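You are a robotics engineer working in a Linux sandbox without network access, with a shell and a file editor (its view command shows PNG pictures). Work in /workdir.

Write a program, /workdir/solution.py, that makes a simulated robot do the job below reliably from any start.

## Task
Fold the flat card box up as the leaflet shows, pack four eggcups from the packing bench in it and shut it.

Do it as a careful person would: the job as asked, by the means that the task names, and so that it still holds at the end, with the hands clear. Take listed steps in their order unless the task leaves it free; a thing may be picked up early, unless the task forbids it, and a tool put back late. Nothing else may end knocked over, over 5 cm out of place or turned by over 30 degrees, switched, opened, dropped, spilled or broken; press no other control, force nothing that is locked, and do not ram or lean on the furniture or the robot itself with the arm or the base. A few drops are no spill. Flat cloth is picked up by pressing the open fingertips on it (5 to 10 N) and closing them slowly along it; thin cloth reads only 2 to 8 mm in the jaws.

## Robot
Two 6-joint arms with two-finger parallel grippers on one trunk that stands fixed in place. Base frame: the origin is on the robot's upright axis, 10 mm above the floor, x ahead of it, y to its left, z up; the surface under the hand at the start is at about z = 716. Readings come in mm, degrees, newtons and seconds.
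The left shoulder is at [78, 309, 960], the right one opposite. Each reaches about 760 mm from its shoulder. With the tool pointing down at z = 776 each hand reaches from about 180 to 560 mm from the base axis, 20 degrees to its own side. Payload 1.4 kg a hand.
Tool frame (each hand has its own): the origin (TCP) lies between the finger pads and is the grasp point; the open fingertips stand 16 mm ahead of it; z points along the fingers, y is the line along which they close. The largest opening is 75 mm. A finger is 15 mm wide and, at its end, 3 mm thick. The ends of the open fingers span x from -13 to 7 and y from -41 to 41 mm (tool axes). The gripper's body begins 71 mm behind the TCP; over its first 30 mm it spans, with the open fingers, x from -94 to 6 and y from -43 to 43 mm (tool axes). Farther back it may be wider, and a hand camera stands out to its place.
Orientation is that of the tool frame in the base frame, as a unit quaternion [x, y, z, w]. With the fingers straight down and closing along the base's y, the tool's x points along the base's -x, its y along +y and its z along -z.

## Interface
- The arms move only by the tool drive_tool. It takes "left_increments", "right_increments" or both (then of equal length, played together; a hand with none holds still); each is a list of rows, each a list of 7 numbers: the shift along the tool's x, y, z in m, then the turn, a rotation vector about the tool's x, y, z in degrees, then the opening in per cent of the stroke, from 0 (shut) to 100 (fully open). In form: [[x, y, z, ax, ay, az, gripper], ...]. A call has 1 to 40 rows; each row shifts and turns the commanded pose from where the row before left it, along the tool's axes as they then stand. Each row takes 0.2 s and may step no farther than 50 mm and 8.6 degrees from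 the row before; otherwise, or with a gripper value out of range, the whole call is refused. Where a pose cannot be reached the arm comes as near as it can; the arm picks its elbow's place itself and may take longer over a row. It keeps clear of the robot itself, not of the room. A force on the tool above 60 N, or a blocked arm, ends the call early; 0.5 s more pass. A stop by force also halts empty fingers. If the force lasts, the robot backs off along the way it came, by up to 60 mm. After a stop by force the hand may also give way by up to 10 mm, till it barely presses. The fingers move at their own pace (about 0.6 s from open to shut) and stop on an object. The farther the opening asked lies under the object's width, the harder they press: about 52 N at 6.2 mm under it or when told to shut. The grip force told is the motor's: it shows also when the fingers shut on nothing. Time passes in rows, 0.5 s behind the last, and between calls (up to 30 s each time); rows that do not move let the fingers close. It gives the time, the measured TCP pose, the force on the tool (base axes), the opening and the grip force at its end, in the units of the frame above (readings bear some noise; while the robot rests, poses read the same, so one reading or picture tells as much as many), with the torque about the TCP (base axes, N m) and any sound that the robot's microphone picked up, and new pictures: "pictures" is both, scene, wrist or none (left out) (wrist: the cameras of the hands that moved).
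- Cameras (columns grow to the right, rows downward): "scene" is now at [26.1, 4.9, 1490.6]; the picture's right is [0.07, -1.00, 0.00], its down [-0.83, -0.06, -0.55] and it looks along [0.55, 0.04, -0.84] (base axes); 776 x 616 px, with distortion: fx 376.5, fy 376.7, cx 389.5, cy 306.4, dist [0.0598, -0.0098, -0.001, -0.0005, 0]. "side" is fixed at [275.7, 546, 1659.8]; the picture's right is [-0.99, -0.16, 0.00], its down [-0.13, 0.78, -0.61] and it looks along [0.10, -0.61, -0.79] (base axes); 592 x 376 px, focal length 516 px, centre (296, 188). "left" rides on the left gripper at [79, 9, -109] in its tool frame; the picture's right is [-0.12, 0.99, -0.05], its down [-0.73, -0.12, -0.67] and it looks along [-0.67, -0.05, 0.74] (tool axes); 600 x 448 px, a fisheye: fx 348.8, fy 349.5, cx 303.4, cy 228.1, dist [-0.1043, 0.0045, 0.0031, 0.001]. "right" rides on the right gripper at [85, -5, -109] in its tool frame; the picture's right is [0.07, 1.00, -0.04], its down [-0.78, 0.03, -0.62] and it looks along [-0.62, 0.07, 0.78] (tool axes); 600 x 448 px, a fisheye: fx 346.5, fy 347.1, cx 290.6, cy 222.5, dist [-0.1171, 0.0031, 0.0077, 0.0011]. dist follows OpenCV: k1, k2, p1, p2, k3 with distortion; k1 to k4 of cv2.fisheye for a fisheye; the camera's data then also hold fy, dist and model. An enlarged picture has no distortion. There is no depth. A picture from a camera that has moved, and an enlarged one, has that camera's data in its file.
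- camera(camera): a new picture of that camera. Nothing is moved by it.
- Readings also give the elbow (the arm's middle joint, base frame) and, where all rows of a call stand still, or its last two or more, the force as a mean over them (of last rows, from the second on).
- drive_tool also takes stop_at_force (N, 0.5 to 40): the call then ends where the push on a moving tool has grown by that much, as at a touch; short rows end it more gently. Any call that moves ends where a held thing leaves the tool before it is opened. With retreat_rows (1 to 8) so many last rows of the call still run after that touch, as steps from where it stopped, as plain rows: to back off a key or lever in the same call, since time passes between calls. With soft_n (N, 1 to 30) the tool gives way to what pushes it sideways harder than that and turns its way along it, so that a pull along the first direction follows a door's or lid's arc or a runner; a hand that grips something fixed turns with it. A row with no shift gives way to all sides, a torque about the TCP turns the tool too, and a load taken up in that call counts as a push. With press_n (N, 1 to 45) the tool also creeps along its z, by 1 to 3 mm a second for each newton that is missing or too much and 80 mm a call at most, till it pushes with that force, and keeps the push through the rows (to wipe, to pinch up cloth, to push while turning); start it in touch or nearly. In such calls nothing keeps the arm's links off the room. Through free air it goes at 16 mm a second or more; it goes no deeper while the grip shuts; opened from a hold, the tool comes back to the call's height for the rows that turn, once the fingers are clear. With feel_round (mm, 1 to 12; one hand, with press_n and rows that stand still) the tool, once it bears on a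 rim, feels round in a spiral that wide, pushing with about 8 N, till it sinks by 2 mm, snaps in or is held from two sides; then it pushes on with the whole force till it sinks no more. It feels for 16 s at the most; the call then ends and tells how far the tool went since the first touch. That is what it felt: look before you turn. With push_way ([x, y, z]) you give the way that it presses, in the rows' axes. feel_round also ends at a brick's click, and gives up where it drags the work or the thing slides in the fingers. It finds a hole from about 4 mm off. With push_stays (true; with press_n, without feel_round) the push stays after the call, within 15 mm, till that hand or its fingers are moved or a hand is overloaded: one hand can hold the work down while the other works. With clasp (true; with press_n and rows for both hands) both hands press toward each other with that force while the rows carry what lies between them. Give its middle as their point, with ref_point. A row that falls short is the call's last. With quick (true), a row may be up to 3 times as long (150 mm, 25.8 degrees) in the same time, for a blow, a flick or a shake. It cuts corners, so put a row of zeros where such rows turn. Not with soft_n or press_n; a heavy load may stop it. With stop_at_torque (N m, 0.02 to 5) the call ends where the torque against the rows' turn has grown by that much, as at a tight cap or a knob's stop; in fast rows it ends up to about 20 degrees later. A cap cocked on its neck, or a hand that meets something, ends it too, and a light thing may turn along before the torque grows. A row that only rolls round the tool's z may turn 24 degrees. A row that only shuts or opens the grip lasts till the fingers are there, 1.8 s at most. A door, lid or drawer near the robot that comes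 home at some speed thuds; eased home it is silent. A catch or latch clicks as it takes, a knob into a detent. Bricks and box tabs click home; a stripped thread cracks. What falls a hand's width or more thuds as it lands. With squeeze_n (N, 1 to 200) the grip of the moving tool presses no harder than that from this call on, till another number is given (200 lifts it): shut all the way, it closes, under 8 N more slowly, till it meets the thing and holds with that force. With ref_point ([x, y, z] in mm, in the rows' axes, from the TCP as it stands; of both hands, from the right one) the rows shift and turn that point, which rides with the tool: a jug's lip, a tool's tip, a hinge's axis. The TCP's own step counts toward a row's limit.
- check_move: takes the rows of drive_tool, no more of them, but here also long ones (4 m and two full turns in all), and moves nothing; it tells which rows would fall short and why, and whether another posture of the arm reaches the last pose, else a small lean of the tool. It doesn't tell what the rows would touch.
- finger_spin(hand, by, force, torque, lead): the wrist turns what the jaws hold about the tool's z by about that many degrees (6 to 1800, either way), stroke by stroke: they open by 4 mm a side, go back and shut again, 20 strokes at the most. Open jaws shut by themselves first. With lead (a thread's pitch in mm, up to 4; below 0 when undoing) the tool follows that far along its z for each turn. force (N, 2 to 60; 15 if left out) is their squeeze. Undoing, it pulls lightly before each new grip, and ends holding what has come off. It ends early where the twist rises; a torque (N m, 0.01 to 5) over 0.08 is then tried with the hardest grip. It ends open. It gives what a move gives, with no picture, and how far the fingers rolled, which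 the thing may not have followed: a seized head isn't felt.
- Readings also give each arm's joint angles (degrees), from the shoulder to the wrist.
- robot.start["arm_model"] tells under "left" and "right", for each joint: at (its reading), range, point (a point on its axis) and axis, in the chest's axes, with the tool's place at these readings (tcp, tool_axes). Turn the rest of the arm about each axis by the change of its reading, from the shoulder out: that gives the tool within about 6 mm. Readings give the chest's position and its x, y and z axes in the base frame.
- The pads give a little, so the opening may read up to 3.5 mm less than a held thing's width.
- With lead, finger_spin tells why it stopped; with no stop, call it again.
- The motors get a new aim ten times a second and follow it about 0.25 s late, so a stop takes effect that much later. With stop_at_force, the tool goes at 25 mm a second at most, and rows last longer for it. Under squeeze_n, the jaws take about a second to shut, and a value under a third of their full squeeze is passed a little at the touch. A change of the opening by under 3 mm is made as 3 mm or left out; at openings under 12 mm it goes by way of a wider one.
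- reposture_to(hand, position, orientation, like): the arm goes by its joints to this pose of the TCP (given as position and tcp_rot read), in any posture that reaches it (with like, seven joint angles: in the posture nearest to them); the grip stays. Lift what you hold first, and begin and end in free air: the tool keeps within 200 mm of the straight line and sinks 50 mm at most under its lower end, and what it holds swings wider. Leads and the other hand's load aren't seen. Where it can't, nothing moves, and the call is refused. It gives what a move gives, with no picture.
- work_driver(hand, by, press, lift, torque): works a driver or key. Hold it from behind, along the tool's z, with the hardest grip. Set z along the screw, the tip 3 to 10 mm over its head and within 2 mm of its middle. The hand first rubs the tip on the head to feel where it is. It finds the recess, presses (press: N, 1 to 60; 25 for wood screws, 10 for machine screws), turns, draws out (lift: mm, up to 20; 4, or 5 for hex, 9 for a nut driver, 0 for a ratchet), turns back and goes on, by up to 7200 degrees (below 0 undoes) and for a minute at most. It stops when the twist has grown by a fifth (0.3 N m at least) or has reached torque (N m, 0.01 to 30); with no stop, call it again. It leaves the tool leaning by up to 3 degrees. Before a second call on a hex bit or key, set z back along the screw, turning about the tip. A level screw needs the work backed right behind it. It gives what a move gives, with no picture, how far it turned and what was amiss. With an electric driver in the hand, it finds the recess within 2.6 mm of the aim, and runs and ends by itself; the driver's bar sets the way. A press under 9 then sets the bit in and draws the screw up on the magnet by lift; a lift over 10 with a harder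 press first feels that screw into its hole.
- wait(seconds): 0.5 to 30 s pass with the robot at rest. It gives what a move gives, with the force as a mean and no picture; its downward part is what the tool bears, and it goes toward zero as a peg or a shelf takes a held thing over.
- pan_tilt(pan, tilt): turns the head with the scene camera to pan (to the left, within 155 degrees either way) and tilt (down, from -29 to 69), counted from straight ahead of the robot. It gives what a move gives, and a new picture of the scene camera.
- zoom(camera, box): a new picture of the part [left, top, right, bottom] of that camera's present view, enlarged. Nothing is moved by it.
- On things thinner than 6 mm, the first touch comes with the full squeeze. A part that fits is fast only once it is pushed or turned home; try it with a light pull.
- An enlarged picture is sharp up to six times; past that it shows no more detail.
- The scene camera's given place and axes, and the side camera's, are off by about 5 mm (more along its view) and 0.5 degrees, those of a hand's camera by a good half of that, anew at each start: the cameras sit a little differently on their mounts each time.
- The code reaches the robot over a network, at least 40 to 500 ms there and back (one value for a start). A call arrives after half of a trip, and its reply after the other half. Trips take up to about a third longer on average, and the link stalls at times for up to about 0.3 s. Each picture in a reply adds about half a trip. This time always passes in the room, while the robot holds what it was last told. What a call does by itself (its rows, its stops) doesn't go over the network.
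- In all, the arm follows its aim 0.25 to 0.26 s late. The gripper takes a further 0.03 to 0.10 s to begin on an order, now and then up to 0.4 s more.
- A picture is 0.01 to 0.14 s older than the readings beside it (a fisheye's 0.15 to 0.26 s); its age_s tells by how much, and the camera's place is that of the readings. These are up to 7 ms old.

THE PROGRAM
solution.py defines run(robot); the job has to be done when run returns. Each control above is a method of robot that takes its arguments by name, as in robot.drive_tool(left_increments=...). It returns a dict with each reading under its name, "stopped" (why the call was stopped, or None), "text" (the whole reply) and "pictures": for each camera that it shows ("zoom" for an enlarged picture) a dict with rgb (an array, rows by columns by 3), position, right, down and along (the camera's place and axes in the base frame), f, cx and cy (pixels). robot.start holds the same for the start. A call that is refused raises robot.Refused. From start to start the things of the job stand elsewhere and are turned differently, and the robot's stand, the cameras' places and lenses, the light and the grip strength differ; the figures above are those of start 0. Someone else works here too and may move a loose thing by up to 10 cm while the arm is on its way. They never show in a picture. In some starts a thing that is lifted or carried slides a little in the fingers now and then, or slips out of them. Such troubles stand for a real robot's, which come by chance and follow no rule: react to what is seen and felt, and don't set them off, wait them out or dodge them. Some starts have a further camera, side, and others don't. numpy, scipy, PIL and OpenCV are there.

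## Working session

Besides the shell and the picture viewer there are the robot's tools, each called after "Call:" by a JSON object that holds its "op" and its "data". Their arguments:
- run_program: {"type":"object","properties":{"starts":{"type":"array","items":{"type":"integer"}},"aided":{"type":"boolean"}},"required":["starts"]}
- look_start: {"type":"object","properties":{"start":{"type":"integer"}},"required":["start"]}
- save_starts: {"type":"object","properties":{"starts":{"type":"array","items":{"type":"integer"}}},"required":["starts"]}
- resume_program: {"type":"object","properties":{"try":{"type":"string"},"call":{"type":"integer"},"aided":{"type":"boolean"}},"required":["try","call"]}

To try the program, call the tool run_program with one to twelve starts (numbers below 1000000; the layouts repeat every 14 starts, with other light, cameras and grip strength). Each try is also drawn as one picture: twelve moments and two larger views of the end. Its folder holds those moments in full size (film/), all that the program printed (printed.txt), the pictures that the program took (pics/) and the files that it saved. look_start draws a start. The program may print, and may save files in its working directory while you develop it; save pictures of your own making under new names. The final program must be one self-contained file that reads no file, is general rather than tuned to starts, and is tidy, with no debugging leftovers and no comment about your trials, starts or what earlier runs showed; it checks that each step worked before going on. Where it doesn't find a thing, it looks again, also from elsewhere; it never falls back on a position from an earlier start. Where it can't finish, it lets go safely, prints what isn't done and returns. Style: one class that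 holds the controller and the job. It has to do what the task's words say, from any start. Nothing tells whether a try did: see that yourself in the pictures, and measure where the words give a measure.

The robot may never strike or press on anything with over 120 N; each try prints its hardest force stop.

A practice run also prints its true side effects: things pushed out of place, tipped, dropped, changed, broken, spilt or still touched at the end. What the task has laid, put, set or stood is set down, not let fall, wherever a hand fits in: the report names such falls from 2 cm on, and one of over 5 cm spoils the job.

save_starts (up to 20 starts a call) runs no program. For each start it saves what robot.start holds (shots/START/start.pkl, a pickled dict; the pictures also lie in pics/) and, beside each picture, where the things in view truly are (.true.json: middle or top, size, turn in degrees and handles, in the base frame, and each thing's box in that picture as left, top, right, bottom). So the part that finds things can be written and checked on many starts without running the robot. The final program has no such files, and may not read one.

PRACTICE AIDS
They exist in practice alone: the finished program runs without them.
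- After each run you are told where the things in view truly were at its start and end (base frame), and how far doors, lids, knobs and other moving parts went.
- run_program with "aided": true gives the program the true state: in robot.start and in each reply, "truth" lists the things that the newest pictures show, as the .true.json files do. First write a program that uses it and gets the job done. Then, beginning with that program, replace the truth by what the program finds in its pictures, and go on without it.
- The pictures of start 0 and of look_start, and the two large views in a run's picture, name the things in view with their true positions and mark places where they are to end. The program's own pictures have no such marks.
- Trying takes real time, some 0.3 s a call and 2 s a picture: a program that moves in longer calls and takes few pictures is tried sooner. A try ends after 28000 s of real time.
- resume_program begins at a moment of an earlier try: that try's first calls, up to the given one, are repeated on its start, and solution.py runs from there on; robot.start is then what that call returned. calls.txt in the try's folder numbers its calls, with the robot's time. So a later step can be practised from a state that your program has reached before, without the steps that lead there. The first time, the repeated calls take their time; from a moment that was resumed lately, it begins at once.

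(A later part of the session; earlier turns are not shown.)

```bash
cd /workdir && cat src/a_base.py src/b_kin.py
```

```text
"""Fold a flat mailer box as its leaflet shows, pack four eggcups in it and shut it.

Lengths are in mm, angles in degrees, forces in N.  The box frame has its origin on the bench under the
middle of the box's floor, X across the box (away from the robot), Y toward the front wall and Z up.
"""
from collections import namedtuple

import cv2
import numpy as np
from scipy.ndimage import map_coordinates
from scipy.spatial.transform import Rotation

EX, EY, EZ = np.eye(3)
HANDS = ("left", "right")
OTHER = {"left": "right", "right": "left"}

# The arms.
JOINTS = [0, 1, 3, 4, 5, 6]                              # the readings that belong to real joints
STIFFNESS = np.radians([80, 80, 80, 10, 10, 10]) * 1000  # N mm per degree
FLEX = np.array([0.03, 0.03, 0.06, 0.45, 0.55, 0.55]) / 1000  # degrees per N mm that the readings don't show
LAG = np.array([0.2, 0.7, 0.45, 0.3, 0.33, 0.3])         # how far friction keeps a joint behind its aim
SLACK = (np.r_[LAG, np.zeros(12)],                       # friction, sag and the aim's offset, with their doubt
         np.diag(np.r_[LAG / 2, LAG / 2, 4, 4, 4, 0.5, 0.5, 0.5] ** 2))
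TIP = np.array([0.0, 0.0, 16.0])                         # between the fingertips, in the tool frame
STROKE = 75.0
SAFE = 80.0                                              # the height at which fingertips clear all things
PRESS, SQUEEZE = 32.0, 11.0
MOMENT, KEEP = 145.0, 0.55

# A place on a hand's way: fingertips, tool axes, opening, and the force and torque to be exerted there.
FREE = np.zeros(6)
Way = namedtuple("Way", "point axes grip force", defaults=(None, FREE))

# The flat blank.  Each panel: parent, a point of its crease, the crease's direction and its outline.
THICK = 3.0
PANELS = {
    "floor": (None, (0, 0), (1, 0), [(-81.5, -86.5), (81.5, -86.5), (81.5, 86.5), (-81.5, 86.5)]),
    "front": ("floor", (0, 86.5), (1, 0), [(-82, 86.5), (82, 86.5), (82, 138), (-82, 138)]),
    "rim": ("front", (0, 138), (1, 0), [(-78.5, 138), (78.5, 138), (78.5, 144.5), (-78.5, 144.5)]),
    "inner": ("rim", (0, 144.5), (1, 0), [(-78.5, 144.5), (78.5, 144.5), (75.3, 191.4), (61, 191.4), (59.5, 194.2),
                                          (29, 194.2), (27.5, 191.4), (-27.5, 191.4), (-29, 194.2),
                                          (-59.5, 194.2), (-61, 191.4), (-75.3, 191.4)]),
    "back": ("floor", (0, -86.5), (-1, 0), [(81, -86.5), (-81, -86.5), (-81, -137), (81, -137)]),
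    "lid": ("back", (0, -137), (-1, 0), [(76.7, -137), (-76.7, -137), (-76.7, -299), (76.7, -299)]),
    "flap": ("lid", (0, -299), (-1, 0), [(71, -299), (-71, -299), (-60, -339), (60, -339)]),
}
for _name, _s in (("far", 1), ("near", -1)):
    for _part, _parent, _pivot, _axis, _outline in (
            ("side", "floor", (81.5, 0), (0, -_s), [(81.5, 83), (81.5, -83), (131.7, -83), (131.7, 83)]),
            ("front ear", _name + " side", (107, 83), (1, 0),
             [(84, 83), (129.7, 83), (129.7, 122), (119.7, 141.4), (84, 141.4)]),
            ("back ear", _name + " side", (107, -83), (-1, 0),
             [(129.7, -83), (84, -83), (84, -141), (119.5, -141), (129.7, -121.5)]),
            ("wing", "lid", (77, -216), (0, -_s), [(77, -143), (77, -290.5), (118.6, -273.7), (118.6, -189),
                                                   (103, -161), (94, -151), (86, -145.5)])):
        PANELS[f"{_name} {_part}"] = (_parent, (_s * _pivot[0], _pivot[1]), _axis,
                                      [(_s * x, y) for x, y in _outline][::_s])
CREASES = list(PANELS)[1:]
SLOTS = [[(s * x, y) for x, y in [(26.5, 76.5), (26.5, 81.2), (62.2, 81.2), (62.2, 76.5)]][::s] for s in (1, -1)]

MAP_ORIGIN = np.array([120.0, -850.0])                   # the corner of the view of the bench from above

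# Where each unknown stands in the estimate.
ARM = {"left": np.arange(0, 45), "right": np.arange(45, 90)}
MOUNT = {"left": np.arange(90, 96), "right": np.arange(96, 102), "scene": np.arange(102, 108)}
BOX = np.arange(108, 112)                                # x, y, the bench's height, the turn
FOLD = {name: 112 + i for i, name in enumerate(CREASES)}
JITTER = 112 + len(CREASES) + np.arange(6)               # what is amiss with one picture's pose alone
UNKNOWNS = JITTER[-1] + 1


def unit(v):
    v = np.asarray(v, float)
    return v / np.maximum(np.linalg.norm(v, axis=-1, keepdims=True), 1e-12)


def skew(v):
    return np.array([[0, -v[2], v[1]], [v[2], 0, -v[0]], [-v[1], v[0], 0]])


def turn(vector):
    """The rotation matrix of a rotation vector."""
    angle = float(np.sqrt(np.dot(vector, vector)))
    if angle < 1e-9:
        return np.eye(3)
    k, t = skew(np.asarray(vector) / angle), np.radians(angle)
    return np.eye(3) + np.sin(t) * k + (1 - np.cos(t)) * k @ k


def turn_vector(matrix):
    return np.degrees(Rotation.from_matrix(matrix).as_rotvec())


def heading(angle):
    return np.array([np.cos(np.radians(angle)), np.sin(np.radians(angle)), 0.0])


def bearing(v):
    return float(np.degrees(np.arctan2(v[1], v[0])))


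def down(yaw, lean=0.0, toward=0.0):
    """Tool axes: fingers down with the camera looking along yaw, then leant so that they point toward a bearing."""
    return turn(lean * heading(toward - 90)) @ turn(yaw * EZ) @ np.diag([-1.0, 1.0, -1.0])


def project(picture, local):
    """The pixels of points that are given in a camera's own axes."""
    x, y, z = np.moveaxis(np.asarray(local, float), -1, 0)
    k = picture.get("dist")
    if picture.get("model") == "fisheye":
        r = np.hypot(x, y) + 1e-9
        t = np.minimum(np.arctan2(r, z), 1.5)
        s = t * (1 + k[0] * t ** 2 + k[1] * t ** 4 + k[2] * t ** 6 + k[3] * t ** 8) / r
        x, y = x * s, y * s
    else:
        x, y = x / np.maximum(z, 1e-3), y / np.maximum(z, 1e-3)
        if k is not None:
            r = np.minimum(x * x + y * y, 3)
            s = 1 + k[0] * r + k[1] * r ** 2 + k[4] * r ** 3
            x, y = (x * s + 2 * k[2] * x * y + k[3] * (r + 2 * x * x),
                    y * s + 2 * k[3] * x * y + k[2] * (r + 2 * y * y))
    return np.stack([picture["f"] * x + picture["cx"], picture.get("fy", picture["f"]) * y + picture["cy"]], -1)


def sample(image, pixels):
    """An image's values at pixels; NaN outside it."""
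    at = [pixels[..., 1], pixels[..., 0]]
    if image.ndim == 2:
        return map_coordinates(image, at, order=1, cval=np.nan)
    return np.stack([map_coordinates(image[..., i], at, order=1, cval=np.nan) for i in range(image.shape[2])], -1)


def branch(name):
    """A panel and all that hang on it."""
    return [name] + [leaf for child in CREASES if PANELS[child][0] == name for leaf in branch(child)]


def chart():
    """A map of the flat blank with two pixels to the mm that holds each panel's number, or -1."""
    image = np.full((1400, 600), -1, np.int32)
    for i, outline in [*enumerate(panel[3] for panel in PANELS.values()), *((-1, slot) for slot in SLOTS)]:
        cv2.fillPoly(image, [np.int32(np.round(2 * np.add(outline, (150, 350))))], i)
    return image


def panel_at(points, image=chart()):
    column, row = np.clip(np.round(2 * (points[..., :2] + (150, 350))), 0, (599, 1399)).astype(int).T
    return image[row, column]


def edge_samples(name):
    """Points along a flat panel's edges, the way out of it at each, and the crease that lies there, or -1."""
    points, outs = [], []
    for outline in [PANELS[name][3]] + (SLOTS if name == "floor" else []):
        corners = np.array([(*p, THICK / 2) for p in outline])
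        for a, b in zip(corners, np.roll(corners, -1, 0)):
            length = np.linalg.norm(b - a)
            for t in np.linspace(3, length - 3, int(length / 6)) if length > 8 else []:
                points.append(a + t * unit(b - a))
                outs.append(np.cross(unit(b - a), EZ))
    points, outs = np.array(points), np.array(outs)
    beyond = panel_at(points + outs)
    return points, outs, np.where(beyond < 0, -1, np.maximum(beyond, list(PANELS).index(name)) - 1)


EDGES = {name: edge_samples(name) for name in PANELS if name != "rim"}


class BoxPacker:
    """The controller of two soft arms, an estimate of arms, cameras and box, and the job itself."""

    def __init__(self, robot):
        self.robot = robot
        self.reply = robot.start
        self.model = {}
        for hand in HANDS:
            m, chest = robot.start["arm_model"][hand], np.array(robot.start["chest position"])
            self.model[hand] = dict(
                at=np.array(m["at"])[JOINTS], range=np.array(m["range"])[JOINTS],
                point=np.array(m["point"])[JOINTS] + chest, axis=unit(np.array(m["axis"])[JOINTS]),
                tcp=np.array(m["tcp"]) + chest, axes=Rotation.from_matrix(np.array(m["tool_axes"]).T).as_matrix())
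        spread = np.full(UNKNOWNS, 0.01)
        for hand in HANDS:
            spread[ARM[hand]] = [2.0] * 6 + [0.1, 0.15, 0.8] + [6.0] * 3 + [0.5] * 3 + ([1.0] * 3 + [0.3] * 3) * 5
            spread[MOUNT[hand]] = [3.0] * 3 + [0.3] * 3
        spread[MOUNT["scene"]] = [5, 5, 10, 0.5, 0.5, 0.5]
        spread[BOX] = [100, 100, 15, 30]
        self.state, self.doubt = np.zeros(UNKNOWNS), np.diag(spread ** 2)
        self.state[BOX[2]] = 724
        self.goal = {hand: self.joints(hand) for hand in HANDS}          # where the joints are meant to be
        self.aim = {hand: self.read_pose(hand) for hand in HANDS}        # the pose that the robot was told
        self.lead = {hand: np.zeros(6) for hand in HANDS}                # which way each joint last turned
        self.slack = {hand: SLACK for hand in HANDS}
        self.force = {hand: FREE for hand in HANDS}
        self.things = []
        self.grip = {hand: min(STROKE, self.reply[hand + "_opening"]) for hand in HANDS}

    # ------------------------------------------------------------------ kinematics

    def chain(self, hand, q, flaws=None):
        """TCP and tool axes, then each joint's point and axis and each link's turn, at joint angles q."""
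        m = self.model[hand]
        axes, shift, points, pivots, links = np.eye(3), np.zeros(3), [], [], []
        for i, (point, axis) in enumerate(zip(m["point"], m["axis"])):
            points.append(axes @ point + shift)
            pivots.append(axes @ axis)
            links.append(axes)
            step = turn(axis * (q[i] - m["at"][i]))
            if flaws is not None:
                shift = shift + axes @ flaws[i, :3]
                step = turn(flaws[i, 3:]) @ step
            shift, axes = shift + axes @ (point - step @ point), axes @ step
        return axes @ m["tcp"] + shift, axes @ m["axes"], np.array(points), np.array(pivots), links

    def weight_torques(self, hand, q):
        """Roughly what the arm's own weight loads its three pitch joints with, in N m."""
        _, axes, points, pivots, _ = self.chain(hand, q)
        centres = np.array([points[1] + points[2], points[2] + points[3], points[3] + points[5],
                            2 * points[5] + 40 * axes[:, 2]]) / 2
        weights, outward = np.array([14.0, 10.0, 8.0, 7.0]), skew(pivots[1]) @ EZ
        return np.array([weights[j:] @ ((centres[j:] - points[j + 1]) @ outward) for j in range(3)]) / 1000

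    def true_pose(self, hand, q):
        """Where the TCP truly is at readings q, by the estimate of the arm's errors."""
        errors = self.state[ARM[hand]]
        bent = q + errors[:6]
        bent[1:4] += errors[6:9] * self.weight_torques(hand, q)
        return self.chain(hand, bent, errors[9:].reshape(6, 6))[:2]

    def error_slopes(self, hand, q, point):
        """How a point that rides on the tool shifts and turns with each of the arm's errors (6 by 45)."""
        _, _, points, pivots, links = self.chain(hand, q)
        joints = np.vstack([np.radians(np.cross(pivots, point - points)).T, pivots.T])
        blocks = [joints, joints[:, 1:4] * self.weight_torques(hand, q)]
        for origin, link in zip(points, links):
            blocks.append(np.block([[link, -np.radians(skew(point - origin)) @ link], [np.zeros((3, 3)), link]]))
        return np.hstack(blocks)

    def solve(self, hand, point, axes, q=None, pose=None):
        """The joint angles that put the fingertips at point with these axes, and the miss that is left."""
        m = self.model[hand]
        pose = pose or self.true_pose
        if q is None:
            way = bearing(point - m["point"][0])
            roll = (way - bearing(np.cross(axes[:, 1], EZ) - axes[:, 0]) + 180) % 360 - 180
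            q = np.array([way * m["axis"][0, 2], 45, 90, 40, 90, np.clip(roll, -110, 110) * m["axis"][0, 2]])
        for _ in range(25):
            tcp, now = pose(hand, q)[:2]
            tip = tcp + now @ TIP
            miss = np.r_[point - tip, 200 * np.radians(turn_vector(axes @ now.T))]
            if np.linalg.norm(miss) < 0.05:
                break
            _, _, points, pivots, _ = self.chain(hand, q)
            slopes = np.vstack([np.cross(pivots, tip - points).T, 200 * pivots.T])
            step = np.degrees(np.linalg.solve(slopes.T @ slopes + 10 * np.eye(6), slopes.T @ miss))
            last, q = q, np.clip(q + step * min(1, 25 / np.abs(step).max()), *m["range"].T)
            q[2] = max(q[2], 20)
            if np.abs(q - last).max() < 0.003:
                break
        return q, float(np.linalg.norm(miss))

    def leeway(self, hand, way):
        """How many degrees the joints keep from their ends and the elbow from straight; below 0 out of reach."""
        q, miss = self.solve(hand, way.point, way.axes)
        return -miss if miss > 1 else min(np.abs(self.model[hand]["range"] - q[:, None]).min(), (q[2] - 20) / 2)

    def read_pose(self, hand):
        return np.array(self.reply[hand + "_position"]), Rotation.from_quat(self.reply[hand + "_tcp_rot"]).as_matrix()

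    def joints(self, hand):
        """The joints' readings, made finer by the reading of the tool's pose."""
        tcp, axes = self.read_pose(hand)
        rough = np.array(self.reply[hand + "_joint angles"])[JOINTS]
        return self.solve(hand, tcp + axes @ TIP, axes, rough, self.chain)[0]

    def posture(self, hand):
        """The joint angles without what the load has added to their readings."""
        return self.joints(hand) - FLEX * STIFFNESS * self.strain(hand)

    def tip(self, hand, q=None):
        """Where the fingertips truly are, and the tool's axes."""
        tcp, axes = self.true_pose(hand, self.posture(hand) if q is None else q)
        return tcp + axes @ TIP, axes

    def levers(self, hand, q):
        tcp, axes, points, pivots, _ = self.chain(hand, q)
        return np.hstack([np.cross(pivots, tcp + axes @ TIP - points), pivots])

    def strain(self, hand):
        """How far each joint is behind what it was told."""
        q, (tcp, axes) = self.joints(hand), self.aim[hand]
        return self.solve(hand, tcp + axes @ TIP, axes, q, self.chain)[0] - q

    def felt(self, hand):
        """The force that the fingertips exert, from how far the soft joints have given way."""
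        q, force = self.joints(hand), self.force[hand]
        give = self.levers(hand, q) / STIFFNESS[:, None]
        more = self.strain(hand) - self.slack_slopes(hand, q) @ self.slack[hand][0] - give @ force
        return force[:3] + np.linalg.lstsq(give[:, :3] / LAG[:, None], more / LAG, rcond=None)[0]

    def balls(self, hand, q, grip, pose=None):
        """Balls (x, y, z, radius) that cover the arm: 24 for fingers and gripper, then camera, wrist and arm."""
        tcp, axes, points, pivots, _ = self.chain(hand, q)
        tcp, axes = pose or (tcp, axes)
        finger = [(0, 1, 10, 6), (-3, 2, -2, 8), (-3, 5, -18, 10), (-22, 5, -18, 10), (-6, 10, -36, 13),
                  (-34, 8, -36, 13), (-8, 12, -58, 16), (-44, 12, -58, 16), (-80, 12, -60, 16)]
        tool = np.array([(x, s * (y + grip / 2), z, r) for s in (1, -1) for x, y, z, r in finger]
                        + [(x, y, -82, 24) for x in (-10, -44, -78) for y in (-27, 27)]
                        + [(87, 0, -120, 24), (50, 0, -122, 12), (25, 0, -122, 12), (0, 0, -122, 12),
                           (-44, 0, -110, 34), (-44, 0, -145, 34), (-44, 0, -178, 34)], float)
        tool[:, :3] = tcp + tool[:, :3] @ axes.T
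        neck = tcp + axes @ [-44, 0, -206]
        ahead = pivots[4] * np.sign(pivots[4] @ (points[4] - neck))
        above = np.cross(unit(points[3] - points[2]), pivots[2])
        arm = [(*neck + 30 * ahead, 36), (*neck + 65 * ahead, 40), (*(points[3] + points[4]) / 2, 36)]
        arm += [(*points[3] + t * (points[2] + 60 * above - points[3]), 43) for t in np.linspace(0, 1, 8)]
        arm += [(*points[2] + t * (points[1] - points[2]), 48) for t in np.linspace(0, 1, 7)]
        return np.vstack([tool, arm])

    @staticmethod
    def gap(first, second):
        return (np.linalg.norm(first[:, None, :3] - second[:, :3], axis=2) - first[:, None, 3] - second[:, 3]).min()

    @staticmethod
    def trunk_gap(balls):
        """How far the hand keeps from the plate that carries the arms."""
        x, _, z, r = balls[:34].T
        return (np.hypot(np.maximum(x - 155, 0), np.maximum(z - 850, 0)) - r).min()
```

```bash
cd /workdir && cat src/c_move.py src/f_job.py
```

```text
    # ------------------------------------------------------------------ motion

    def play(self, tracks, **options):
        """Drives the hands along rows of (joint angles, opening, force), leading friction and load by the aim."""
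        for hand, other in OTHER.items():
            if other not in tracks and self.force[other][2] < -10:      # a hand that holds braces against the other
                tracks = {**tracks, other: [(self.goal[other], self.grip[other],
                                             np.r_[-0.6 * force[:2], self.force[other][2:]])
                                            for _, _, force in tracks[hand]]}
        aims = {}
        for hand, track in tracks.items():
            aims[hand] = []
            low, high = self.model[hand]["range"].T
            for q, grip, force in track:
                self.lead[hand] = np.clip(self.lead[hand] + 12 * (q - self.goal[hand]), -1, 1)
                self.goal[hand], self.grip[hand], self.force[hand] = q, grip, force
                told = (q + self.slack_slopes(hand, q) @ self.slack[hand][0]
                        + self.levers(hand, q) @ force * (1 / STIFFNESS + FLEX))
                told = np.clip(told, low + 3, high - 3)
                told[2] = max(told[2], 24)
                aims[hand].append((*self.chain(hand, told)[:2], grip))
        rows = {hand: [] for hand in aims}
        for step in zip(*aims.values()):
            moves = [(tcp - self.aim[hand][0], turn_vector(self.aim[hand][1].T @ axes))
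                     for hand, (tcp, axes, _) in zip(aims, step)]
            parts = 1 + int(max(max(np.linalg.norm(shift) / 49, np.linalg.norm(spin) / 8.5) for shift, spin in moves))
            for hand, (tcp, axes, grip), (shift, spin) in zip(aims, step, moves):
                for i in range(parts):
                    along = (self.aim[hand][1] @ turn(spin * i / parts)).T @ shift / parts / 1000
                    rows[hand].append([float(v) for v in (*along, *spin / parts, 100 * grip / STROKE)])
                self.aim[hand] = (tcp, axes)
        for first in range(0, len(next(iter(rows.values()))), 40):
            self.call("drive_tool", **{hand + "_increments": r[first:first + 40] for hand, r in rows.items()},
                      **options)
            trouble = self.reply["stopped"] or next((key for key in self.reply if "out of reach" in key), None)
            if trouble:
                for hand in tracks:
                    self.aim[hand], self.goal[hand] = self.read_pose(hand), self.joints(hand)
                    self.slack[hand], self.force[hand] = SLACK, FREE
                if "held thing" in trouble:
                    return
                raise RuntimeError(f"a move was cut short: {trouble}")

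    def call(self, control, **arguments):
        reply = getattr(self.robot, control)(**arguments)
        if "left_position" in reply:
            self.reply = reply
        return reply

    def move(self, ways, pace=20.0, **options):
        """Takes the hands through their lists of ways in straight lines, in step, by pace mm a row."""
        tracks = {hand: [] for hand in ways}
        last = {hand: Way(*self.tip(hand, self.goal[hand]), self.grip[hand], self.force[hand]) for hand in ways}
        for k in range(max(len(w) for w in ways.values())):
            ahead = {hand: w[min(k, len(w) - 1)] for hand, w in ways.items()}
            spins = {hand: turn_vector(last[hand].axes.T @ way.axes) for hand, way in ahead.items()}
            parts = 1 + int(max(max(np.linalg.norm(way.point - last[hand].point) / pace,
                                    np.linalg.norm(spins[hand]) / min(7.0, pace)) for hand, way in ahead.items()))
            for hand, way in ahead.items():
                old, q = last[hand], tracks[hand][-1][0] if tracks[hand] else self.goal[hand]
                way = way._replace(grip=old.grip if way.grip is None else way.grip)
                for t in np.arange(1, parts + 1) / parts:
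                    q, miss = self.solve(hand, old.point + t * (way.point - old.point),
                                         old.axes @ turn(t * spins[hand]), q)
                    if miss > 3:
                        raise RuntimeError(f"the {hand} hand cannot reach {way.point.round()}")
                    tracks[hand].append((q, way.grip, old.force + t * (way.force - old.force)))
                last[hand] = way
        self.play(tracks, **options)

    def swing(self, ways, **options):
        """Takes the hands through free air by their joints."""
        ends = {}
        for hand, way in ways.items():
            ends[hand], miss = self.solve(hand, way.point, way.axes)
            if miss > 3:
                raise RuntimeError(f"the {hand} hand cannot reach {way.point.round()}")
        parts = 2 + int(max(np.abs((q - self.goal[hand]) / [4, 4, 5, 6, 6, 7]).max() for hand, q in ends.items()))
        self.play({hand: [(self.goal[hand] + t * (q - self.goal[hand]),
                           self.grip[hand] if ways[hand].grip is None else ways[hand].grip, FREE)
                          for t in np.arange(1, parts + 1) / parts] for hand, q in ends.items()}, **options)
        for hand in ways:
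            self.gauge_slack(hand)

    def slack_slopes(self, hand, q):
        """How the joints' shortfall in free air grows with their friction, their sag and the aim's offset."""
        _, _, points, pivots, _ = self.chain(hand, q)
        twists = np.vstack([np.radians(np.cross(pivots, (400, 0, 760) - points)).T, pivots.T])
        return np.hstack([np.diag(self.lead[hand]), np.eye(6), np.linalg.inv(twists)])

    def gauge_slack(self, hand):
        """Learns from the shortfall that a move through free air has left."""
        q, (slack, doubt) = self.goal[hand], self.slack[hand]
        slopes, scatter = self.slack_slopes(hand, q), np.linalg.inv(self.levers(hand, q).T) * np.repeat((30, 0.15), 3)
        gain = doubt @ slopes.T @ np.linalg.inv(slopes @ doubt @ slopes.T + scatter @ scatter.T + 0.02 * np.eye(6))
        self.slack[hand] = (slack + gain @ (self.strain(hand) - slopes @ slack),
                            doubt - gain @ slopes @ doubt + SLACK[1] / 400)

    # ------------------------------------------------------------------ the job

    def calibrate(self, hand, spots):
        """Learns an arm's errors from pictures of the flat blank, taken over these spots in various postures."""
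        side, obstacles, chance = -1 if hand == "left" else 1, self.obstacles(), np.random.default_rng(0)
        for x, y in spots:
            for _ in range(60):
                toward = side * chance.uniform(0, 130)
                axes = down(toward + chance.uniform(-80, 80), chance.uniform(10, 45), toward)
                way = self.way((x, y, SAFE), axes, STROKE)
                if self.margin(hand, [way], obstacles) > 10:
                    self.swing({hand: way})
                    self.fit(self.shoot(hand))
                    break
```

```bash
cd /workdir && cat src/d_see.py
```

```text
    # ------------------------------------------------------------------ the estimate

    def frames(self, state=None):
        """For each panel, the turn and shift that take points of the flat blank to the room."""
        state = self.state if state is None else state
        frames = {"floor": (turn(state[BOX[3]] * EZ), state[BOX[:3]])}
        for name in CREASES:
            parent, pivot, axis, _ = PANELS[name]
            pivot, step = np.array([*pivot, THICK / 2]), turn(np.array([*axis, 0]) * state[FOLD[name]])
            axes, shift = frames[parent]
            frames[name] = (axes @ step, shift + axes @ (pivot - step @ pivot))
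        return frames

    def spot(self, x, y, z=0.0):
        """A point of the box frame in the room."""
        return self.state[BOX[:3]] + turn(self.state[BOX[3]] * EZ) @ [x, y, z]

    def shoot(self, camera, box=None):
        """A new picture, with what is needed to tell where it was truly taken from."""
        if box is None:
            picture = self.call("camera", camera=camera)["pictures"][camera]
        else:
            picture = self.call("zoom", camera=camera, box=[int(v) for v in box])["pictures"]["zoom"]
        place = np.array(picture["position"], float)
        axes = Rotation.from_matrix(np.array([picture["right"], picture["down"], picture["along"]]).T).as_matrix()
        picture = dict(picture, camera=camera, told=(place, axes))
        if camera in HANDS:
            tcp, tool = self.read_pose(camera)
            picture.update(q=self.posture(camera), told=(tool.T @ (place - tcp), tool.T @ axes))
        picture["arms"] = {hand: (self.posture(hand), self.reply[hand + "_opening"]) for hand in HANDS}
        return picture

    def eye(self, picture):
        """A picture's true place and axes, and how these shift and turn with the unknowns."""
        camera, (place, axes) = picture["camera"], picture["told"]
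        error = self.state[MOUNT[camera]] + self.state[JITTER]
        place, axes = place + axes @ error[:3], axes @ turn(error[3:])
        slopes = np.zeros((6, UNKNOWNS))
        if camera in HANDS:
            tcp, tool = self.true_pose(camera, picture["q"])
            place, axes = tcp + tool @ place, tool @ axes
            slopes[:, ARM[camera]] = self.error_slopes(camera, picture["q"], place)
        slopes[:, MOUNT[camera]] = slopes[:, JITTER] = np.kron(np.eye(2), axes)
        return place, axes, slopes

    def pixels(self, picture, points):
        place, axes, _ = self.eye(picture)
        return project(picture, (points - place) @ axes)

    def pixel_slopes(self, picture, points, owners=None):
        """How the pixels of points move with the unknowns (points by 2 by unknowns); owners names their panels."""
        place, axes, slopes = self.eye(picture)
        rays = points - place
        lens = np.stack([project(picture, (rays + e / 2) @ axes) - project(picture, (rays - e / 2) @ axes)
                         for e in np.eye(3)], -1)
        moves = np.radians(np.cross(rays[:, :, None], slopes[None, 3:], axis=1)) - slopes[:3]
        if owners is not None:
            moves[:, :, BOX[:3]] += np.eye(3)
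            moves[:, :, BOX[3]] += np.radians(np.cross(EZ, points - self.state[BOX[:3]]))
            for name, (turned, shift) in list(self.frames().items())[1:]:
                riders = np.isin(owners, branch(name))
                pivot, axis = turned @ [*PANELS[name][1], THICK / 2] + shift, turned @ [*PANELS[name][2], 0]
                moves[riders, :, FOLD[name]] = np.radians(np.cross(axis, points[riders] - pivot))
        return lens @ moves

    def correct(self, prior, slopes, misses, weights):
        """One step from the present estimate to the best fit of prior and misses; gives the doubt that is left."""
        root = np.linalg.cholesky(self.doubt + 1e-9 * np.eye(UNKNOWNS))
        scaled = (slopes * np.sqrt(weights)[:, None]) @ root
        doubt = root @ np.linalg.inv(np.eye(UNKNOWNS) + scaled.T @ scaled) @ root.T
        self.state = prior + doubt @ slopes.T @ (weights * (misses + slopes @ (self.state - prior)))
        return (doubt + doubt.T) / 2

    def forget(self, unknowns, spreads, values=None):
        self.doubt[unknowns], self.doubt[:, unknowns] = 0, 0
        self.doubt[unknowns, unknowns] = np.square(spreads)
        if values is not None:
            self.state[unknowns] = values

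    def arm_balls(self, picture):
        """The balls of both arms that may hide things in a picture."""
        if "balls" not in picture:
            balls = [self.balls(hand, q, grip, self.true_pose(hand, q)) for hand, (q, grip) in picture["arms"].items()]
            picture["balls"] = np.vstack([b[:24] if hand == picture["camera"] else b for hand, b in zip(HANDS, balls)])
        return picture["balls"]

    def behind_arms(self, picture, place, points):
        balls = self.arm_balls(picture)
        centres, reach = balls[:, :3] - place, np.linalg.norm(points - place, axis=1)[:, None]
        along = unit(points - place) @ centres.T
        return ((np.sum(centres ** 2, 1) - along ** 2 < (1.15 * balls[:, 3] + 3) ** 2)
                & (along > 0) & (along < reach + 10)).any(1)

    def outline(self, picture, place, state, names=PANELS):
        """The card's edges in view, where a face that looks upward ends: points, the ways off it, and panels."""
        frames, folds = self.frames(state), np.r_[state[list(FOLD.values())], 90]
        points, outs, tangents, owners = [], [], [], []
        for name in EDGES.keys() & names:
            (middle, out, crease), (axes, shift) = EDGES[name], frames[name]
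            sharp = np.abs(folds[crease]) > 40
            middle, out = middle[sharp] @ axes.T + shift, out[sharp] @ axes.T
            face = axes[:, 2] * np.sign((place - shift - THICK / 2 * axes[:, 2]) @ axes[:, 2]) + 0 * out
            on_end = (np.sum((place - middle) * out, 1) > 0) & (out[:, 2] > face[:, 2]) & (out[:, 2] > 0.3)
            for chosen, side, way in ((~on_end & (face[:, 2] > 0.3), 1, out), (on_end, 1, face), (on_end, -1, -face)):
                points.append((middle + side * THICK / 2 * face)[chosen])
                outs.append(way[chosen])
                tangents.append(np.cross(out, face)[chosen])
                owners += [name] * chosen.sum()
        points, outs, tangents, owners = np.vstack(points), np.vstack(outs), np.vstack(tangents), np.array(owners)
        hidden = self.behind_arms(picture, place, points)
        for i, (name, (axes, shift)) in enumerate(frames.items()):
            start, end = (points + 0.4 * outs - shift) @ axes, (place - shift) @ axes
            for level in (0, THICK):
                t = (level - start[:, 2]) / (end[2] - start[:, 2] + 1e-9)
                hidden |= (t > 1e-3) & (t < 1) & (panel_at(start + t[:, None] * (end - start)) == i) & (owners != name)
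        return points[~hidden], outs[~hidden], tangents[~hidden], owners[~hidden]

    def edge_pixels(self, picture, state=None, names=PANELS):
        """The edges in view as points, panels, pixels and the picture's directions from light to dark."""
        place, axes, _ = self.eye(picture)
        points, outs, tangents, owners = self.outline(picture, place, self.state if state is None else state, names)
        at, off, along = (project(picture, (points + step - place) @ axes) for step in (0, outs, tangents))
        across = unit((along - at)[:, ::-1] * (1, -1))
        across *= np.sign(np.sum((off - at) * across, 1))[:, None]
        inside = ((at > 4) & (at < np.array(picture["rgb"].shape[1::-1]) - 5)).all(1)
        inside &= unit(points - place) @ axes[:, 2] > 0.6
        return points[inside], owners[inside], at[inside], across[inside]

    @staticmethod
    def lightness(picture, blur):
        return np.log(cv2.GaussianBlur(picture["rgb"][..., 0].astype(np.float32), (0, 0), blur) + 40)

    def fit(self, picture):
        """Corrects the estimate by the card's edges in a picture; gives how many were found, of how many."""
        self.forget(JITTER, np.repeat((0.8, 0.2) if picture["camera"] in HANDS else (0.2, 0.02), 3), 0)
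        light, prior = self.lightness(picture, 0.9), self.state.copy()
        for span in (24, 16, 10, 6, 4, 3):
            points, owners, at, across = self.edge_pixels(picture)
            if len(points) < 20:
                self.state = prior
                return 0, len(points)
            slopes = np.einsum("ni,niu->nu", across, self.pixel_slopes(picture, points, owners))
            limit = np.minimum(span, 3 + 3 * np.sqrt(np.sum(slopes @ self.doubt * slopes, 1)))
            steps = np.arange(-span - 1.5, span + 1.6, 0.25)
            profile = np.exp(sample(light, at[:, None] + steps[:, None] * across[:, None]))
            drop = np.nan_to_num(profile[:, :-12] - profile[:, 12:]) * (np.abs(steps[6:-6]) <= limit[:, None])
            misses = steps[6:-6][drop.argmax(1)]
            found = (drop.max(1) > 12) & (np.abs(misses) < limit - 0.3)
            guess, left = self.state, misses
            for scale in (span, span / 2, span / 4, span / 4):
                self.state = guess
                doubt = self.correct(prior, slopes, misses, found / (1 + (left / scale) ** 2) ** 2 / (2 * scale) ** 2)
                left = misses - slopes @ (self.state - guess)
        good = int(np.sum(found & (np.abs(left) < 1.5)))
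        self.last = (at + misses[:, None] * across, found & (np.abs(left) < 1.5), at, self.state[JITTER].copy())
        if good < max(20, 0.4 * len(points)):
            self.state = prior
            return 0, len(points)
        self.doubt, self.state[JITTER] = doubt, 0
        return good, len(points)

    def gauge_mount(self, hand):
        """Corrects a hand camera's place on its bracket by where it sees the fingertips over the card."""
        whole = self.shoot(hand)
        for side in (1, -1):
            tcp, tool = self.true_pose(hand, whole["q"])
            apex = (tcp + tool @ [6.5, side * (self.reply[hand + "_opening"] / 2 + 1.5), TIP[2]])[None]
            picture = self.shoot(hand, np.tile(self.pixels(whole, apex)[0], 2) + (-52, -39, 52, 39))
            light = cv2.GaussianBlur(picture["rgb"][..., 0], (0, 0), 2)
            _, labels = cv2.connectedComponents(np.uint8(light < np.mean(np.percentile(light, (3, 70)))))
            rows, columns = np.nonzero(labels == np.bincount(labels[-1], minlength=2)[1:].argmax() + 1)
            if len(rows) < 2000 or rows.min() < 5:
                continue
            seen = np.array([columns[rows < rows.min() + 15].mean(), rows.min()])
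            slopes = self.pixel_slopes(picture, apex)[0]
            slopes[:, np.r_[ARM[hand], JITTER]] = 0
            self.doubt = self.correct(self.state, slopes, seen - self.pixels(picture, apex)[0], np.full(2, 1 / 16))

    def bench_map(self, picture, lift=0.0):
        """The picture as seen from straight above; the pixel at row r and column c shows MAP_ORIGIN + 2 (r, c)."""
        x, y = np.meshgrid(MAP_ORIGIN[0] + 2.0 * np.arange(400), MAP_ORIGIN[1] + 2.0 * np.arange(800), indexing="ij")
        at = self.pixels(picture, np.stack([x, y, np.full_like(x, self.state[BOX[2]] + lift)], -1)).astype(np.float32)
        return cv2.remap(picture["rgb"].astype(np.float32), at[..., 0], at[..., 1], cv2.INTER_LINEAR)

    def find_blank(self, picture):
        """Sets the box's place to where the flat blank's shape best fits a light, yellow patch; gives that fit."""
        view = self.bench_map(picture)
        yellow = cv2.copyMakeBorder(np.clip(1.5 * view[..., 0] - view[..., 2] - 0.3 * view[..., 1], 0, None),
                                    170, 170, 170, 170, cv2.BORDER_REPLICATE)
        grid = np.stack(np.meshgrid(*[2.0 * np.arange(-190, 191)] * 2, indexing="ij"), -1).reshape(-1, 2)
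        best = 0
        for angle in np.arange(-60, 60.1, 2.5):
            shape = np.float32(panel_at(grid @ turn(angle * EZ)[:2, :2]) >= 0).reshape(381, 381)
            kernel = shape - cv2.GaussianBlur(shape, (0, 0), 6)
            _, score, _, at = cv2.minMaxLoc(cv2.matchTemplate(yellow, 2 * kernel / np.abs(kernel).sum(), cv2.TM_CCORR))
            if score > best:
                best, self.state[BOX[[0, 1, 3]]] = score, (*MAP_ORIGIN + 2 * (np.array(at[::-1]) + 20), angle)
        self.forget(BOX[[0, 1, 3]], (30, 30, 5))
        return best

    def overview(self):
        """An enlarged picture of the box from the head."""
        corners = np.array([axes @ [*p, 0] + shift for name, (axes, shift) in self.frames().items()
                            for p in PANELS[name][3]])
        at = self.pixels(self.scene, corners)
        half = max(np.ptp(at, axis=0) / (2, 1.6)) + 22
        return self.shoot("scene", np.tile((at.min(0) + at.max(0)) / 2, 2) + half * np.array([-1, -0.8, 1, 0.8]))
```

```bash
cd /workdir && cat src/e_act.py
```

```text
    # ------------------------------------------------------------------ ways of the hands

    def way(self, point, axes, grip=None, force=(0, 0, 0), at=(0, 0, 0)):
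        """A way that is given in the box frame; the force acts at an offset from the fingertips' middle."""
        box = turn(self.state[BOX[3]] * EZ)
        return Way(self.spot(*point), box @ axes, grip, np.r_[box @ force, box @ np.cross(at, force)])

    def local(self, point):
        return turn(-self.state[BOX[3]] * EZ) @ (point - self.state[BOX[:3]])

    def obstacles(self):
        """Small balls that cover the box, and larger ones for the things about it."""
        balls = list(self.things)
        for name, (axes, shift) in self.frames().items():
            corners = np.array([(*p, THICK / 2) for p in PANELS[name][3]]) @ axes.T + shift
            for a, b in zip(corners, np.roll(corners, 1, 0)):
                balls += [(*p, THICK / 2) for p in np.linspace(a, b, 2 + int(np.linalg.norm(b - a) / 12))]
        return np.array(balls)

    def margin(self, hand, ways, obstacles, least=-np.inf):
        """The least room that an arm has at these ways, in its joints and from all that is about it."""
        other = self.balls(OTHER[hand], self.goal[OTHER[hand]], self.grip[OTHER[hand]])
        q, room = None, np.inf
        for way in ways:
            q, miss = self.solve(hand, way.point, way.axes, q, self.chain)
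            if miss > 1:
                return -50 - miss
            balls = self.balls(hand, q, self.grip[hand] if way.grip is None else way.grip)
            body = np.delete(balls, [0, 1, 2, 9, 10, 11], 0)
            rooms = np.array([1.2 * np.abs(self.model[hand]["range"] - q[:, None]).min() - 6, 0.6 * (q[2] - 25),
                              (body[:, 2] - body[:, 3]).min() - self.state[BOX[2]] + 4, self.gap(body, obstacles) + 6,
                              self.trunk_gap(balls) / 2 - 3, self.gap(balls, other) / 2 - 3])
            self.rooms = np.minimum(rooms, self.rooms if room < np.inf else rooms)  # DEV
            room = min(room, -4 * np.log(np.exp(-rooms / 4).sum()))
            if room <= least:
                break
        return room

    def choose(self, hand, options, ways, ample=15):
        """The first option whose ways leave the arm ample room, or else the one that leaves it the most."""
        obstacles, best, most = self.obstacles(), None, -np.inf
        for option in options:
            room = self.margin(hand, ways(option), obstacles, most)
            if room > most:
                best, most = option, room
            if room > ample:
                break
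        return best

    @staticmethod
    def pointings(hand, *pushes):
        """Tool axes for a shut hand that comes from its own side; first those whose fingers overhang least."""
        side = -1 if hand == "left" else 1
        edges = np.array([(x, y, -1) for x in (0, -0.89) for y in (-0.19, 0.19)])

        def overhang(axes):
            rising = edges @ axes.T
            return max(0, *(np.max(rising @ heading(push) / rising[:, 2]) for push in pushes))

        return sorted((down(side * toward + yaw, lean, side * toward) for lean in (25, 35, 15)
                       for toward in range(15, 121, 15) for yaw in (0, -25, 25, -50, 50, -75, 75)), key=overhang)

    def here(self, hand):
        return Way(*self.tip(hand, self.goal[hand]), self.grip[hand], self.force[hand])

    def above(self, way, height=SAFE):
        return way._replace(point=np.r_[way.point[:2], max(way.point[2], self.state[BOX[2]] + height)], force=FREE)

    def rise(self, hand, height=SAFE):
        way = self.here(hand)
        self.move({hand: [way._replace(force=way.force / 2), way._replace(force=FREE), self.above(way, height)]})

    def visit(self, hand, way, height=SAFE):
        """Takes a hand up, over and down to a way."""
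        if self.here(hand).point[2] < self.state[BOX[2]] + height - 5:
            self.rise(hand, height)
        self.swing({hand: self.above(way, height)})
        self.move({hand: [way]})

    def retire(self, hand):
        """Takes a hand out of the other's way and out of the head's view."""
        side = 1 if hand == "left" else -1
        self.rise(hand)
        self.swing({hand: Way(np.array([200, side * 560, self.state[BOX[2]] + 230]), down(side * 60))})

    def hold(self, hand, x, y, force=24):
        """Pins the card to the bench with shut fingers."""
        side = -1 if hand == "left" else 1
        axes = down(side * -5, 35, side * 70)
        self.visit(hand, self.way((x, y, 15), axes, 0))
        force = min(force, 22 / np.abs(self.levers(hand, self.goal[hand])[:, 2] / STIFFNESS).max())
        self.move({hand: [self.way((x, y, THICK + 3), axes, 0, (0, 0, -share * force))
                          for share in (0, 0.2, 0.5, 1)]}, 6)

    # ------------------------------------------------------------------ creases

    def finger(self, point, axes, grip, side, force=(0, 0, 0)):
        """The way that puts the lowest corner of the pad on a side at a point of the box frame."""
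        at = axes[:, 1] * np.sign(axes[:, 1] @ side) * grip / 2 - axes[:, 0] * np.clip(60 * axes[2, 0], -7, 6)
        return self.way(point - at, axes, grip, force, at)

    def stance(self, hand, crease, out, width, roll):
        """Tool axes with the pads along a crease that lies on the bench, and the place on it to work at."""
        def placed(option):
            flip, tilt, along = option
            axes = turn(roll * heading(out + 90)) @ down(out + 90 * flip, tilt, out + 90 * flip)
            return axes, np.r_[crease, 0] + along * heading(out + 90 * flip)

        def ways(option):
            axes, foot = placed(option)
            return [self.finger(foot + u * heading(out) + z * EZ, axes, 60, heading(out))
                    for u, z in ((width + 8, 0), (width + 8, SAFE), (-0.7 * width, 15))]

        return placed(self.choose(hand, [(f, t, a) for t in (20, 30, 10, 40) for f in (1, -1)
                                         for a in (0, -20, -40, 20)], ways, 8))

    def prise(self, hand, crease, out, width, top=52):
        """Pinches a flat panel's edge against a finger that stands behind its crease, and rolls it up."""
        def jaws(option, angle, grip, press=0.0, share=0.85, off=0.0, lift=0.0):
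            flip, tilt, along = option
            span = width + 11 if off == 0 else grip
            outer = (width * heading(angle)[0] + off) * heading(out) + width * heading(angle)[1] * EZ
            inner = (width + off - span) * heading(out) + THICK * EZ
            axes = (turn(np.degrees(np.arcsin(unit(outer - inner)[2])) * heading(out - 90))
                    @ down(out + 90 * flip, tilt, out + 90 * flip))
            foot = np.r_[crease, lift + 7 * np.sin(np.radians(tilt))] + along * heading(out + 90)
            return self.way(foot + (inner + outer) / 2, axes, grip, -press * EZ, share * (inner - outer) / 2)

        option = self.choose(hand, [(f, t, a) for t in (0, 5, 10) for f in (1, -1) for a in (0, -20, 20)],
                             lambda o: [jaws(o, 0, STROKE, off=8, lift=15), jaws(o, top, STROKE)], -1)
        snug, wide = width + 11, min(STROKE, width + 28)
        self.visit(hand, jaws(option, 25, wide, off=8, lift=40))
        self.move({hand: [jaws(option, 0, wide, off=8, lift=10)]})
        self.move({hand: [jaws(option, -1, wide, press, 0, off=8) for press in (0, 3, 5)]
                   + [jaws(option, -1, snug, 5, 0)] * 3}, 5)
        self.move({hand: [jaws(option, -1, snug, k * PRESS, 0.85 * k) for k in (0.4, 0.7, 1)]}, 5)
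        self.move({hand: [jaws(option, -1, 0, PRESS)] * 4}, 5, squeeze_n=SQUEEZE)
        self.pad("pinch", hand, crease, out)
        for A in ((0, 2, 4, 7, 10, 13, 16, 20), range(24, top + 1, 4)):
            self.move({hand: [jaws(option, a, 0, PRESS) for a in A]})
            self.pad("a %d" % A[-1], hand, crease, out)
        self.move({hand: [jaws(option, a, 0, PRESS) for a in np.arange(top, 0.5 * top, -6)]})
        self.move({hand: [jaws(option, 0.5 * top, wide, press) for press in (PRESS / 2, 0, 0)]
                   + [jaws(option, 0.5 * top, wide, off=8, lift=z) for z in (5, 40)]}, squeeze_n=200)
        self.pad("off", hand, crease, out)

    def bend(self, hand, crease, out, width, start, top, press=0.0):
        """Pushes a panel that stands at start over to top and lets it come back slowly."""
        axes, foot = self.stance(hand, crease, out, width, 0)
        reach = width - 12

        def pad(angle, torque=0.0, off=0.0, press=0.0):
            c, s = heading(angle)[:2]
            if angle <= 90:
                u, z, force = width * c + THICK / 2, max(4, width * s - 12), np.array([-1, 0]) / (width * max(s, 0.6))
            else:
                u, z, force = reach * c + THICK / 2 * s, reach * s + THICK / 2 * (1 - c), np.array([-s, c]) / reach
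            return self.finger(foot + (u + off) * heading(out) + z * EZ, axes, 50, heading(out),
                               torque * force[0] * heading(out) + (torque * force[1] - press) * EZ)

        self.visit(hand, pad(start, off=9))
        torque = MOMENT
        self.move({hand: [pad(a, torque * min(1, (a - start) / 30)) for a in np.linspace(start, 105, 13)]}, 8)
        for _ in range(3):
            self.pad("torque %.0f" % torque, hand, crease, out)
            behind = (self.local(self.tip(hand)[0]) - self.local(pad(105).point)) @ heading(out)
            if behind < 4:
                break
            torque += 0.12 * behind * reach
            self.move({hand: [pad(105, torque)] * 2})
        self.move({hand: [pad(a, torque) for a in np.arange(110, top, 6)]
                   + [pad(top, torque, press=k * press) for k in (0, 0.5, 1)]}, 8)
        self.pad("bent", hand, crease, out)
        self.move({hand: [pad(top * (KEEP + k * (1 - KEEP)), torque * max(k, 0)) for k in np.arange(1, -0.25, -0.1)]}, 8)
        self.pad("off", hand, crease, out)
        self.rise(hand)

    def tuck(self, hand, across, along, top=160):
        """One finger takes an ear round its crease, while the other backs the side from outside."""
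        side = self.state[FOLD["far side" if across > 0 else "near side"]]
        out, ahead = across * EX, along * EY
        crease = out * (78 + 48 * heading(side)[0]) + 83 * ahead + 24 * EZ

        def jaws(axes, angle, push=0.0, off=0.0):
            c, s = heading(angle)[:2]
            inner = 4 - 40 * s + 5 * c + off
            outer = max(inner, np.interp(angle, (120, top), (16, 2)))
            return self.finger(crease + inner * out + (40 * c + 5 * s + 15) * ahead, axes, outer - inner, -out,
                               -push * (c * out + s * ahead) * np.interp(angle, (130, top), (1, 0)))

        axes = self.choose(hand, [turn(-roll * EY) @ down(-90 * along, tilt, -90 * along)
                                  for roll in (0, 8, 16) for tilt in (30, 38, 22)],
                           lambda a: [self.above(jaws(a, 0, off=14)), jaws(a, 90), jaws(a, top)], 6)
        self.visit(hand, jaws(axes, 0, off=14))
        self.move({hand: [jaws(axes, a, 1) for a in np.linspace(0, 90, 9)]}, 10)
        self.pad("90", hand, crease[:2], 90 - 90 * across, -1)
        self.move({hand: [jaws(axes, a, 1) for a in np.linspace(100, top, 7)]}, 10)
        self.pad("top", hand, crease[:2], 90 - 90 * across, -1)
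        self.move({hand: [jaws(axes, a, (a - 80) / (top - 80)) for a in np.linspace(top, 70, 10)]}, 10)
        self.pad("off", hand, crease[:2], 90 - 90 * across, -1)
        self.rise(hand)

    def card(self, name, point, **folds):
        """Where a point of the flat blank would be in the box frame with these folds, and its panel's axes."""
        state = self.state.copy()
        state[BOX], state[[FOLD[crease] for crease in folds]] = 0, list(folds.values())
        axes, shift = self.frames(state)[name]
        return axes @ point + shift, axes

    def roll_front(self, hand="left"):
        """One finger raises the front wall and rolls the inner wall over it; then the jaws pinch both."""
        def jaws(tilt, front, roll, share=1.0, off=0.0):
            rim = np.interp(roll, (20, 40, 55, 140, 180), (2, 9, 13, 96, 92))
            folds = dict(front=front, rim=rim, inner=roll - rim)
            edge, _ = self.card("inner", (0, 191.4, 0), **folds)
            face, wall = self.card("inner", (0, 178, 0), **folds)
            point = (face if front + roll > 90 else edge - 13.4 * EZ) - np.interp(roll, (80, 100), (3, 0)) * EY
            point[1:] = point[1] + off, max(point[2], 4)
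            force = MOMENT / 37 * wall[:, 2] if front >= 90 else MOMENT / 95 * unit([0, -1, max(0, 0.7 - front / 100)])
            grip = np.interp(roll, (40, 75, 105, 130), (0, 104, 104, 89)) - point[1]
            axes = turn(-np.interp(roll, (40, 100), (12, 0)) * EX) @ down(0, tilt, 0)
            return self.finger(point, axes, max(grip, 0), -EY, share * force * np.interp(roll, (110, 160), (1, 0)))

        tilt = self.choose(hand, (10, 20, 30), lambda t: [jaws(t, 0, 20), jaws(t, 90, 60), jaws(t, 90, 180)], 6)
        self.visit(hand, jaws(tilt, 0, 20, 0, 10))
        self.move({hand: [jaws(tilt, 0, 20, 0)] + [jaws(tilt, a, min(40, 25 + a)) for a in range(0, 41, 4)]}, 8)
        self.pad("f40", hand, (0, 86.5), 90, -1)
        self.move({hand: [jaws(tilt, a, 40) for a in range(44, 90, 4)]}, 8)
        self.pad("f88", hand, (0, 86.5), 90, -1)
        for first in range(44, 180, 28):
            self.move({hand: [jaws(tilt, 90, a) for a in range(first, first + 25, 6)]}, 8)
            self.pad("r %d" % (first + 24), hand, (0, 86.5), 90, -1)
            self.shoot("right")
        self.move({hand: [jaws(tilt, 90, 180)._replace(grip=0)] * 3})
        self.pad("shut", hand, (0, 86.5), 90, -1)
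        self.move({hand: [jaws(tilt, 90, 180)._replace(grip=30)] * 3})
        self.pad("open", hand, (0, 86.5), 90, -1)

    # ------------------------------------------------------------------ carrying

    def drag(self, hand, grasp, place):
        """Presses two fingertips on the card at grasp and slides the box to place (x, y, turn)."""
        start = self.state[BOX].copy()
        end = np.array([*place[:2], start[2], place[2]])

        def fingers(axes, share, press=0.0, lift=0.0):
            self.state[BOX] = start + share * (end - start)
            way = self.way((*grasp, THICK + 7 * abs(axes[2, 0]) + lift), axes, STROKE, (0, 0, -press))
            self.state[BOX] = start
            return way

        axes = self.choose(hand, [down(yaw, lean, yaw) for yaw in range(-90, 91, 15) for lean in (0, 10, 20, 30)],
                           lambda a: [self.above(fingers(a, 0)), fingers(a, 0), fingers(a, 1)])
        self.visit(hand, fingers(axes, 0, lift=12))
        pull = np.r_[2.5 * unit(fingers(axes, 1).point - fingers(axes, 0).point), 0, 0, 0]
        self.move({hand: [fingers(axes, 0, press) for press in (0, 5, 10, 10)]}, 6)
        ways = [fingers(axes, share, 10) for share in (0.1, 1)]
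        self.move({hand: [way._replace(force=way.force + pull) for way in ways] + [ways[1]]}, 10)
        self.rise(hand)
        self.state[BOX] = end

    def carry(self, hand, cup, place):
        """Takes the eggcup that stands at cup and sets it down at place."""
        base = self.model[hand]["point"][0]

        def jaws(option, foot, grip):
            yaw = bearing(foot - base) + option[0]
            return Way(foot + 10 * EZ + 4 * heading(yaw), down(yaw, option[1], yaw), grip)

        option = self.choose(hand, [(yaw, lean) for yaw in range(-60, 61, 20) for lean in (0, 10, 20, 30, 38)],
                             lambda o: [w for foot in (cup, place)
                                        for w in (jaws(o, foot, STROKE), self.above(jaws(o, foot, STROKE)))])
        self.visit(hand, jaws(option, cup, STROKE))
        self.move({hand: [jaws(option, cup, 0)] * 3}, squeeze_n=15)
        self.visit(hand, jaws(option, place + 10 * EZ, 0))
        self.move({hand: [jaws(option, place - 2 * EZ, 0)]}, 4)
        self.move({hand: [jaws(option, place - 2 * EZ, STROKE)] * 2}, squeeze_n=200)
        self.rise(hand)
```

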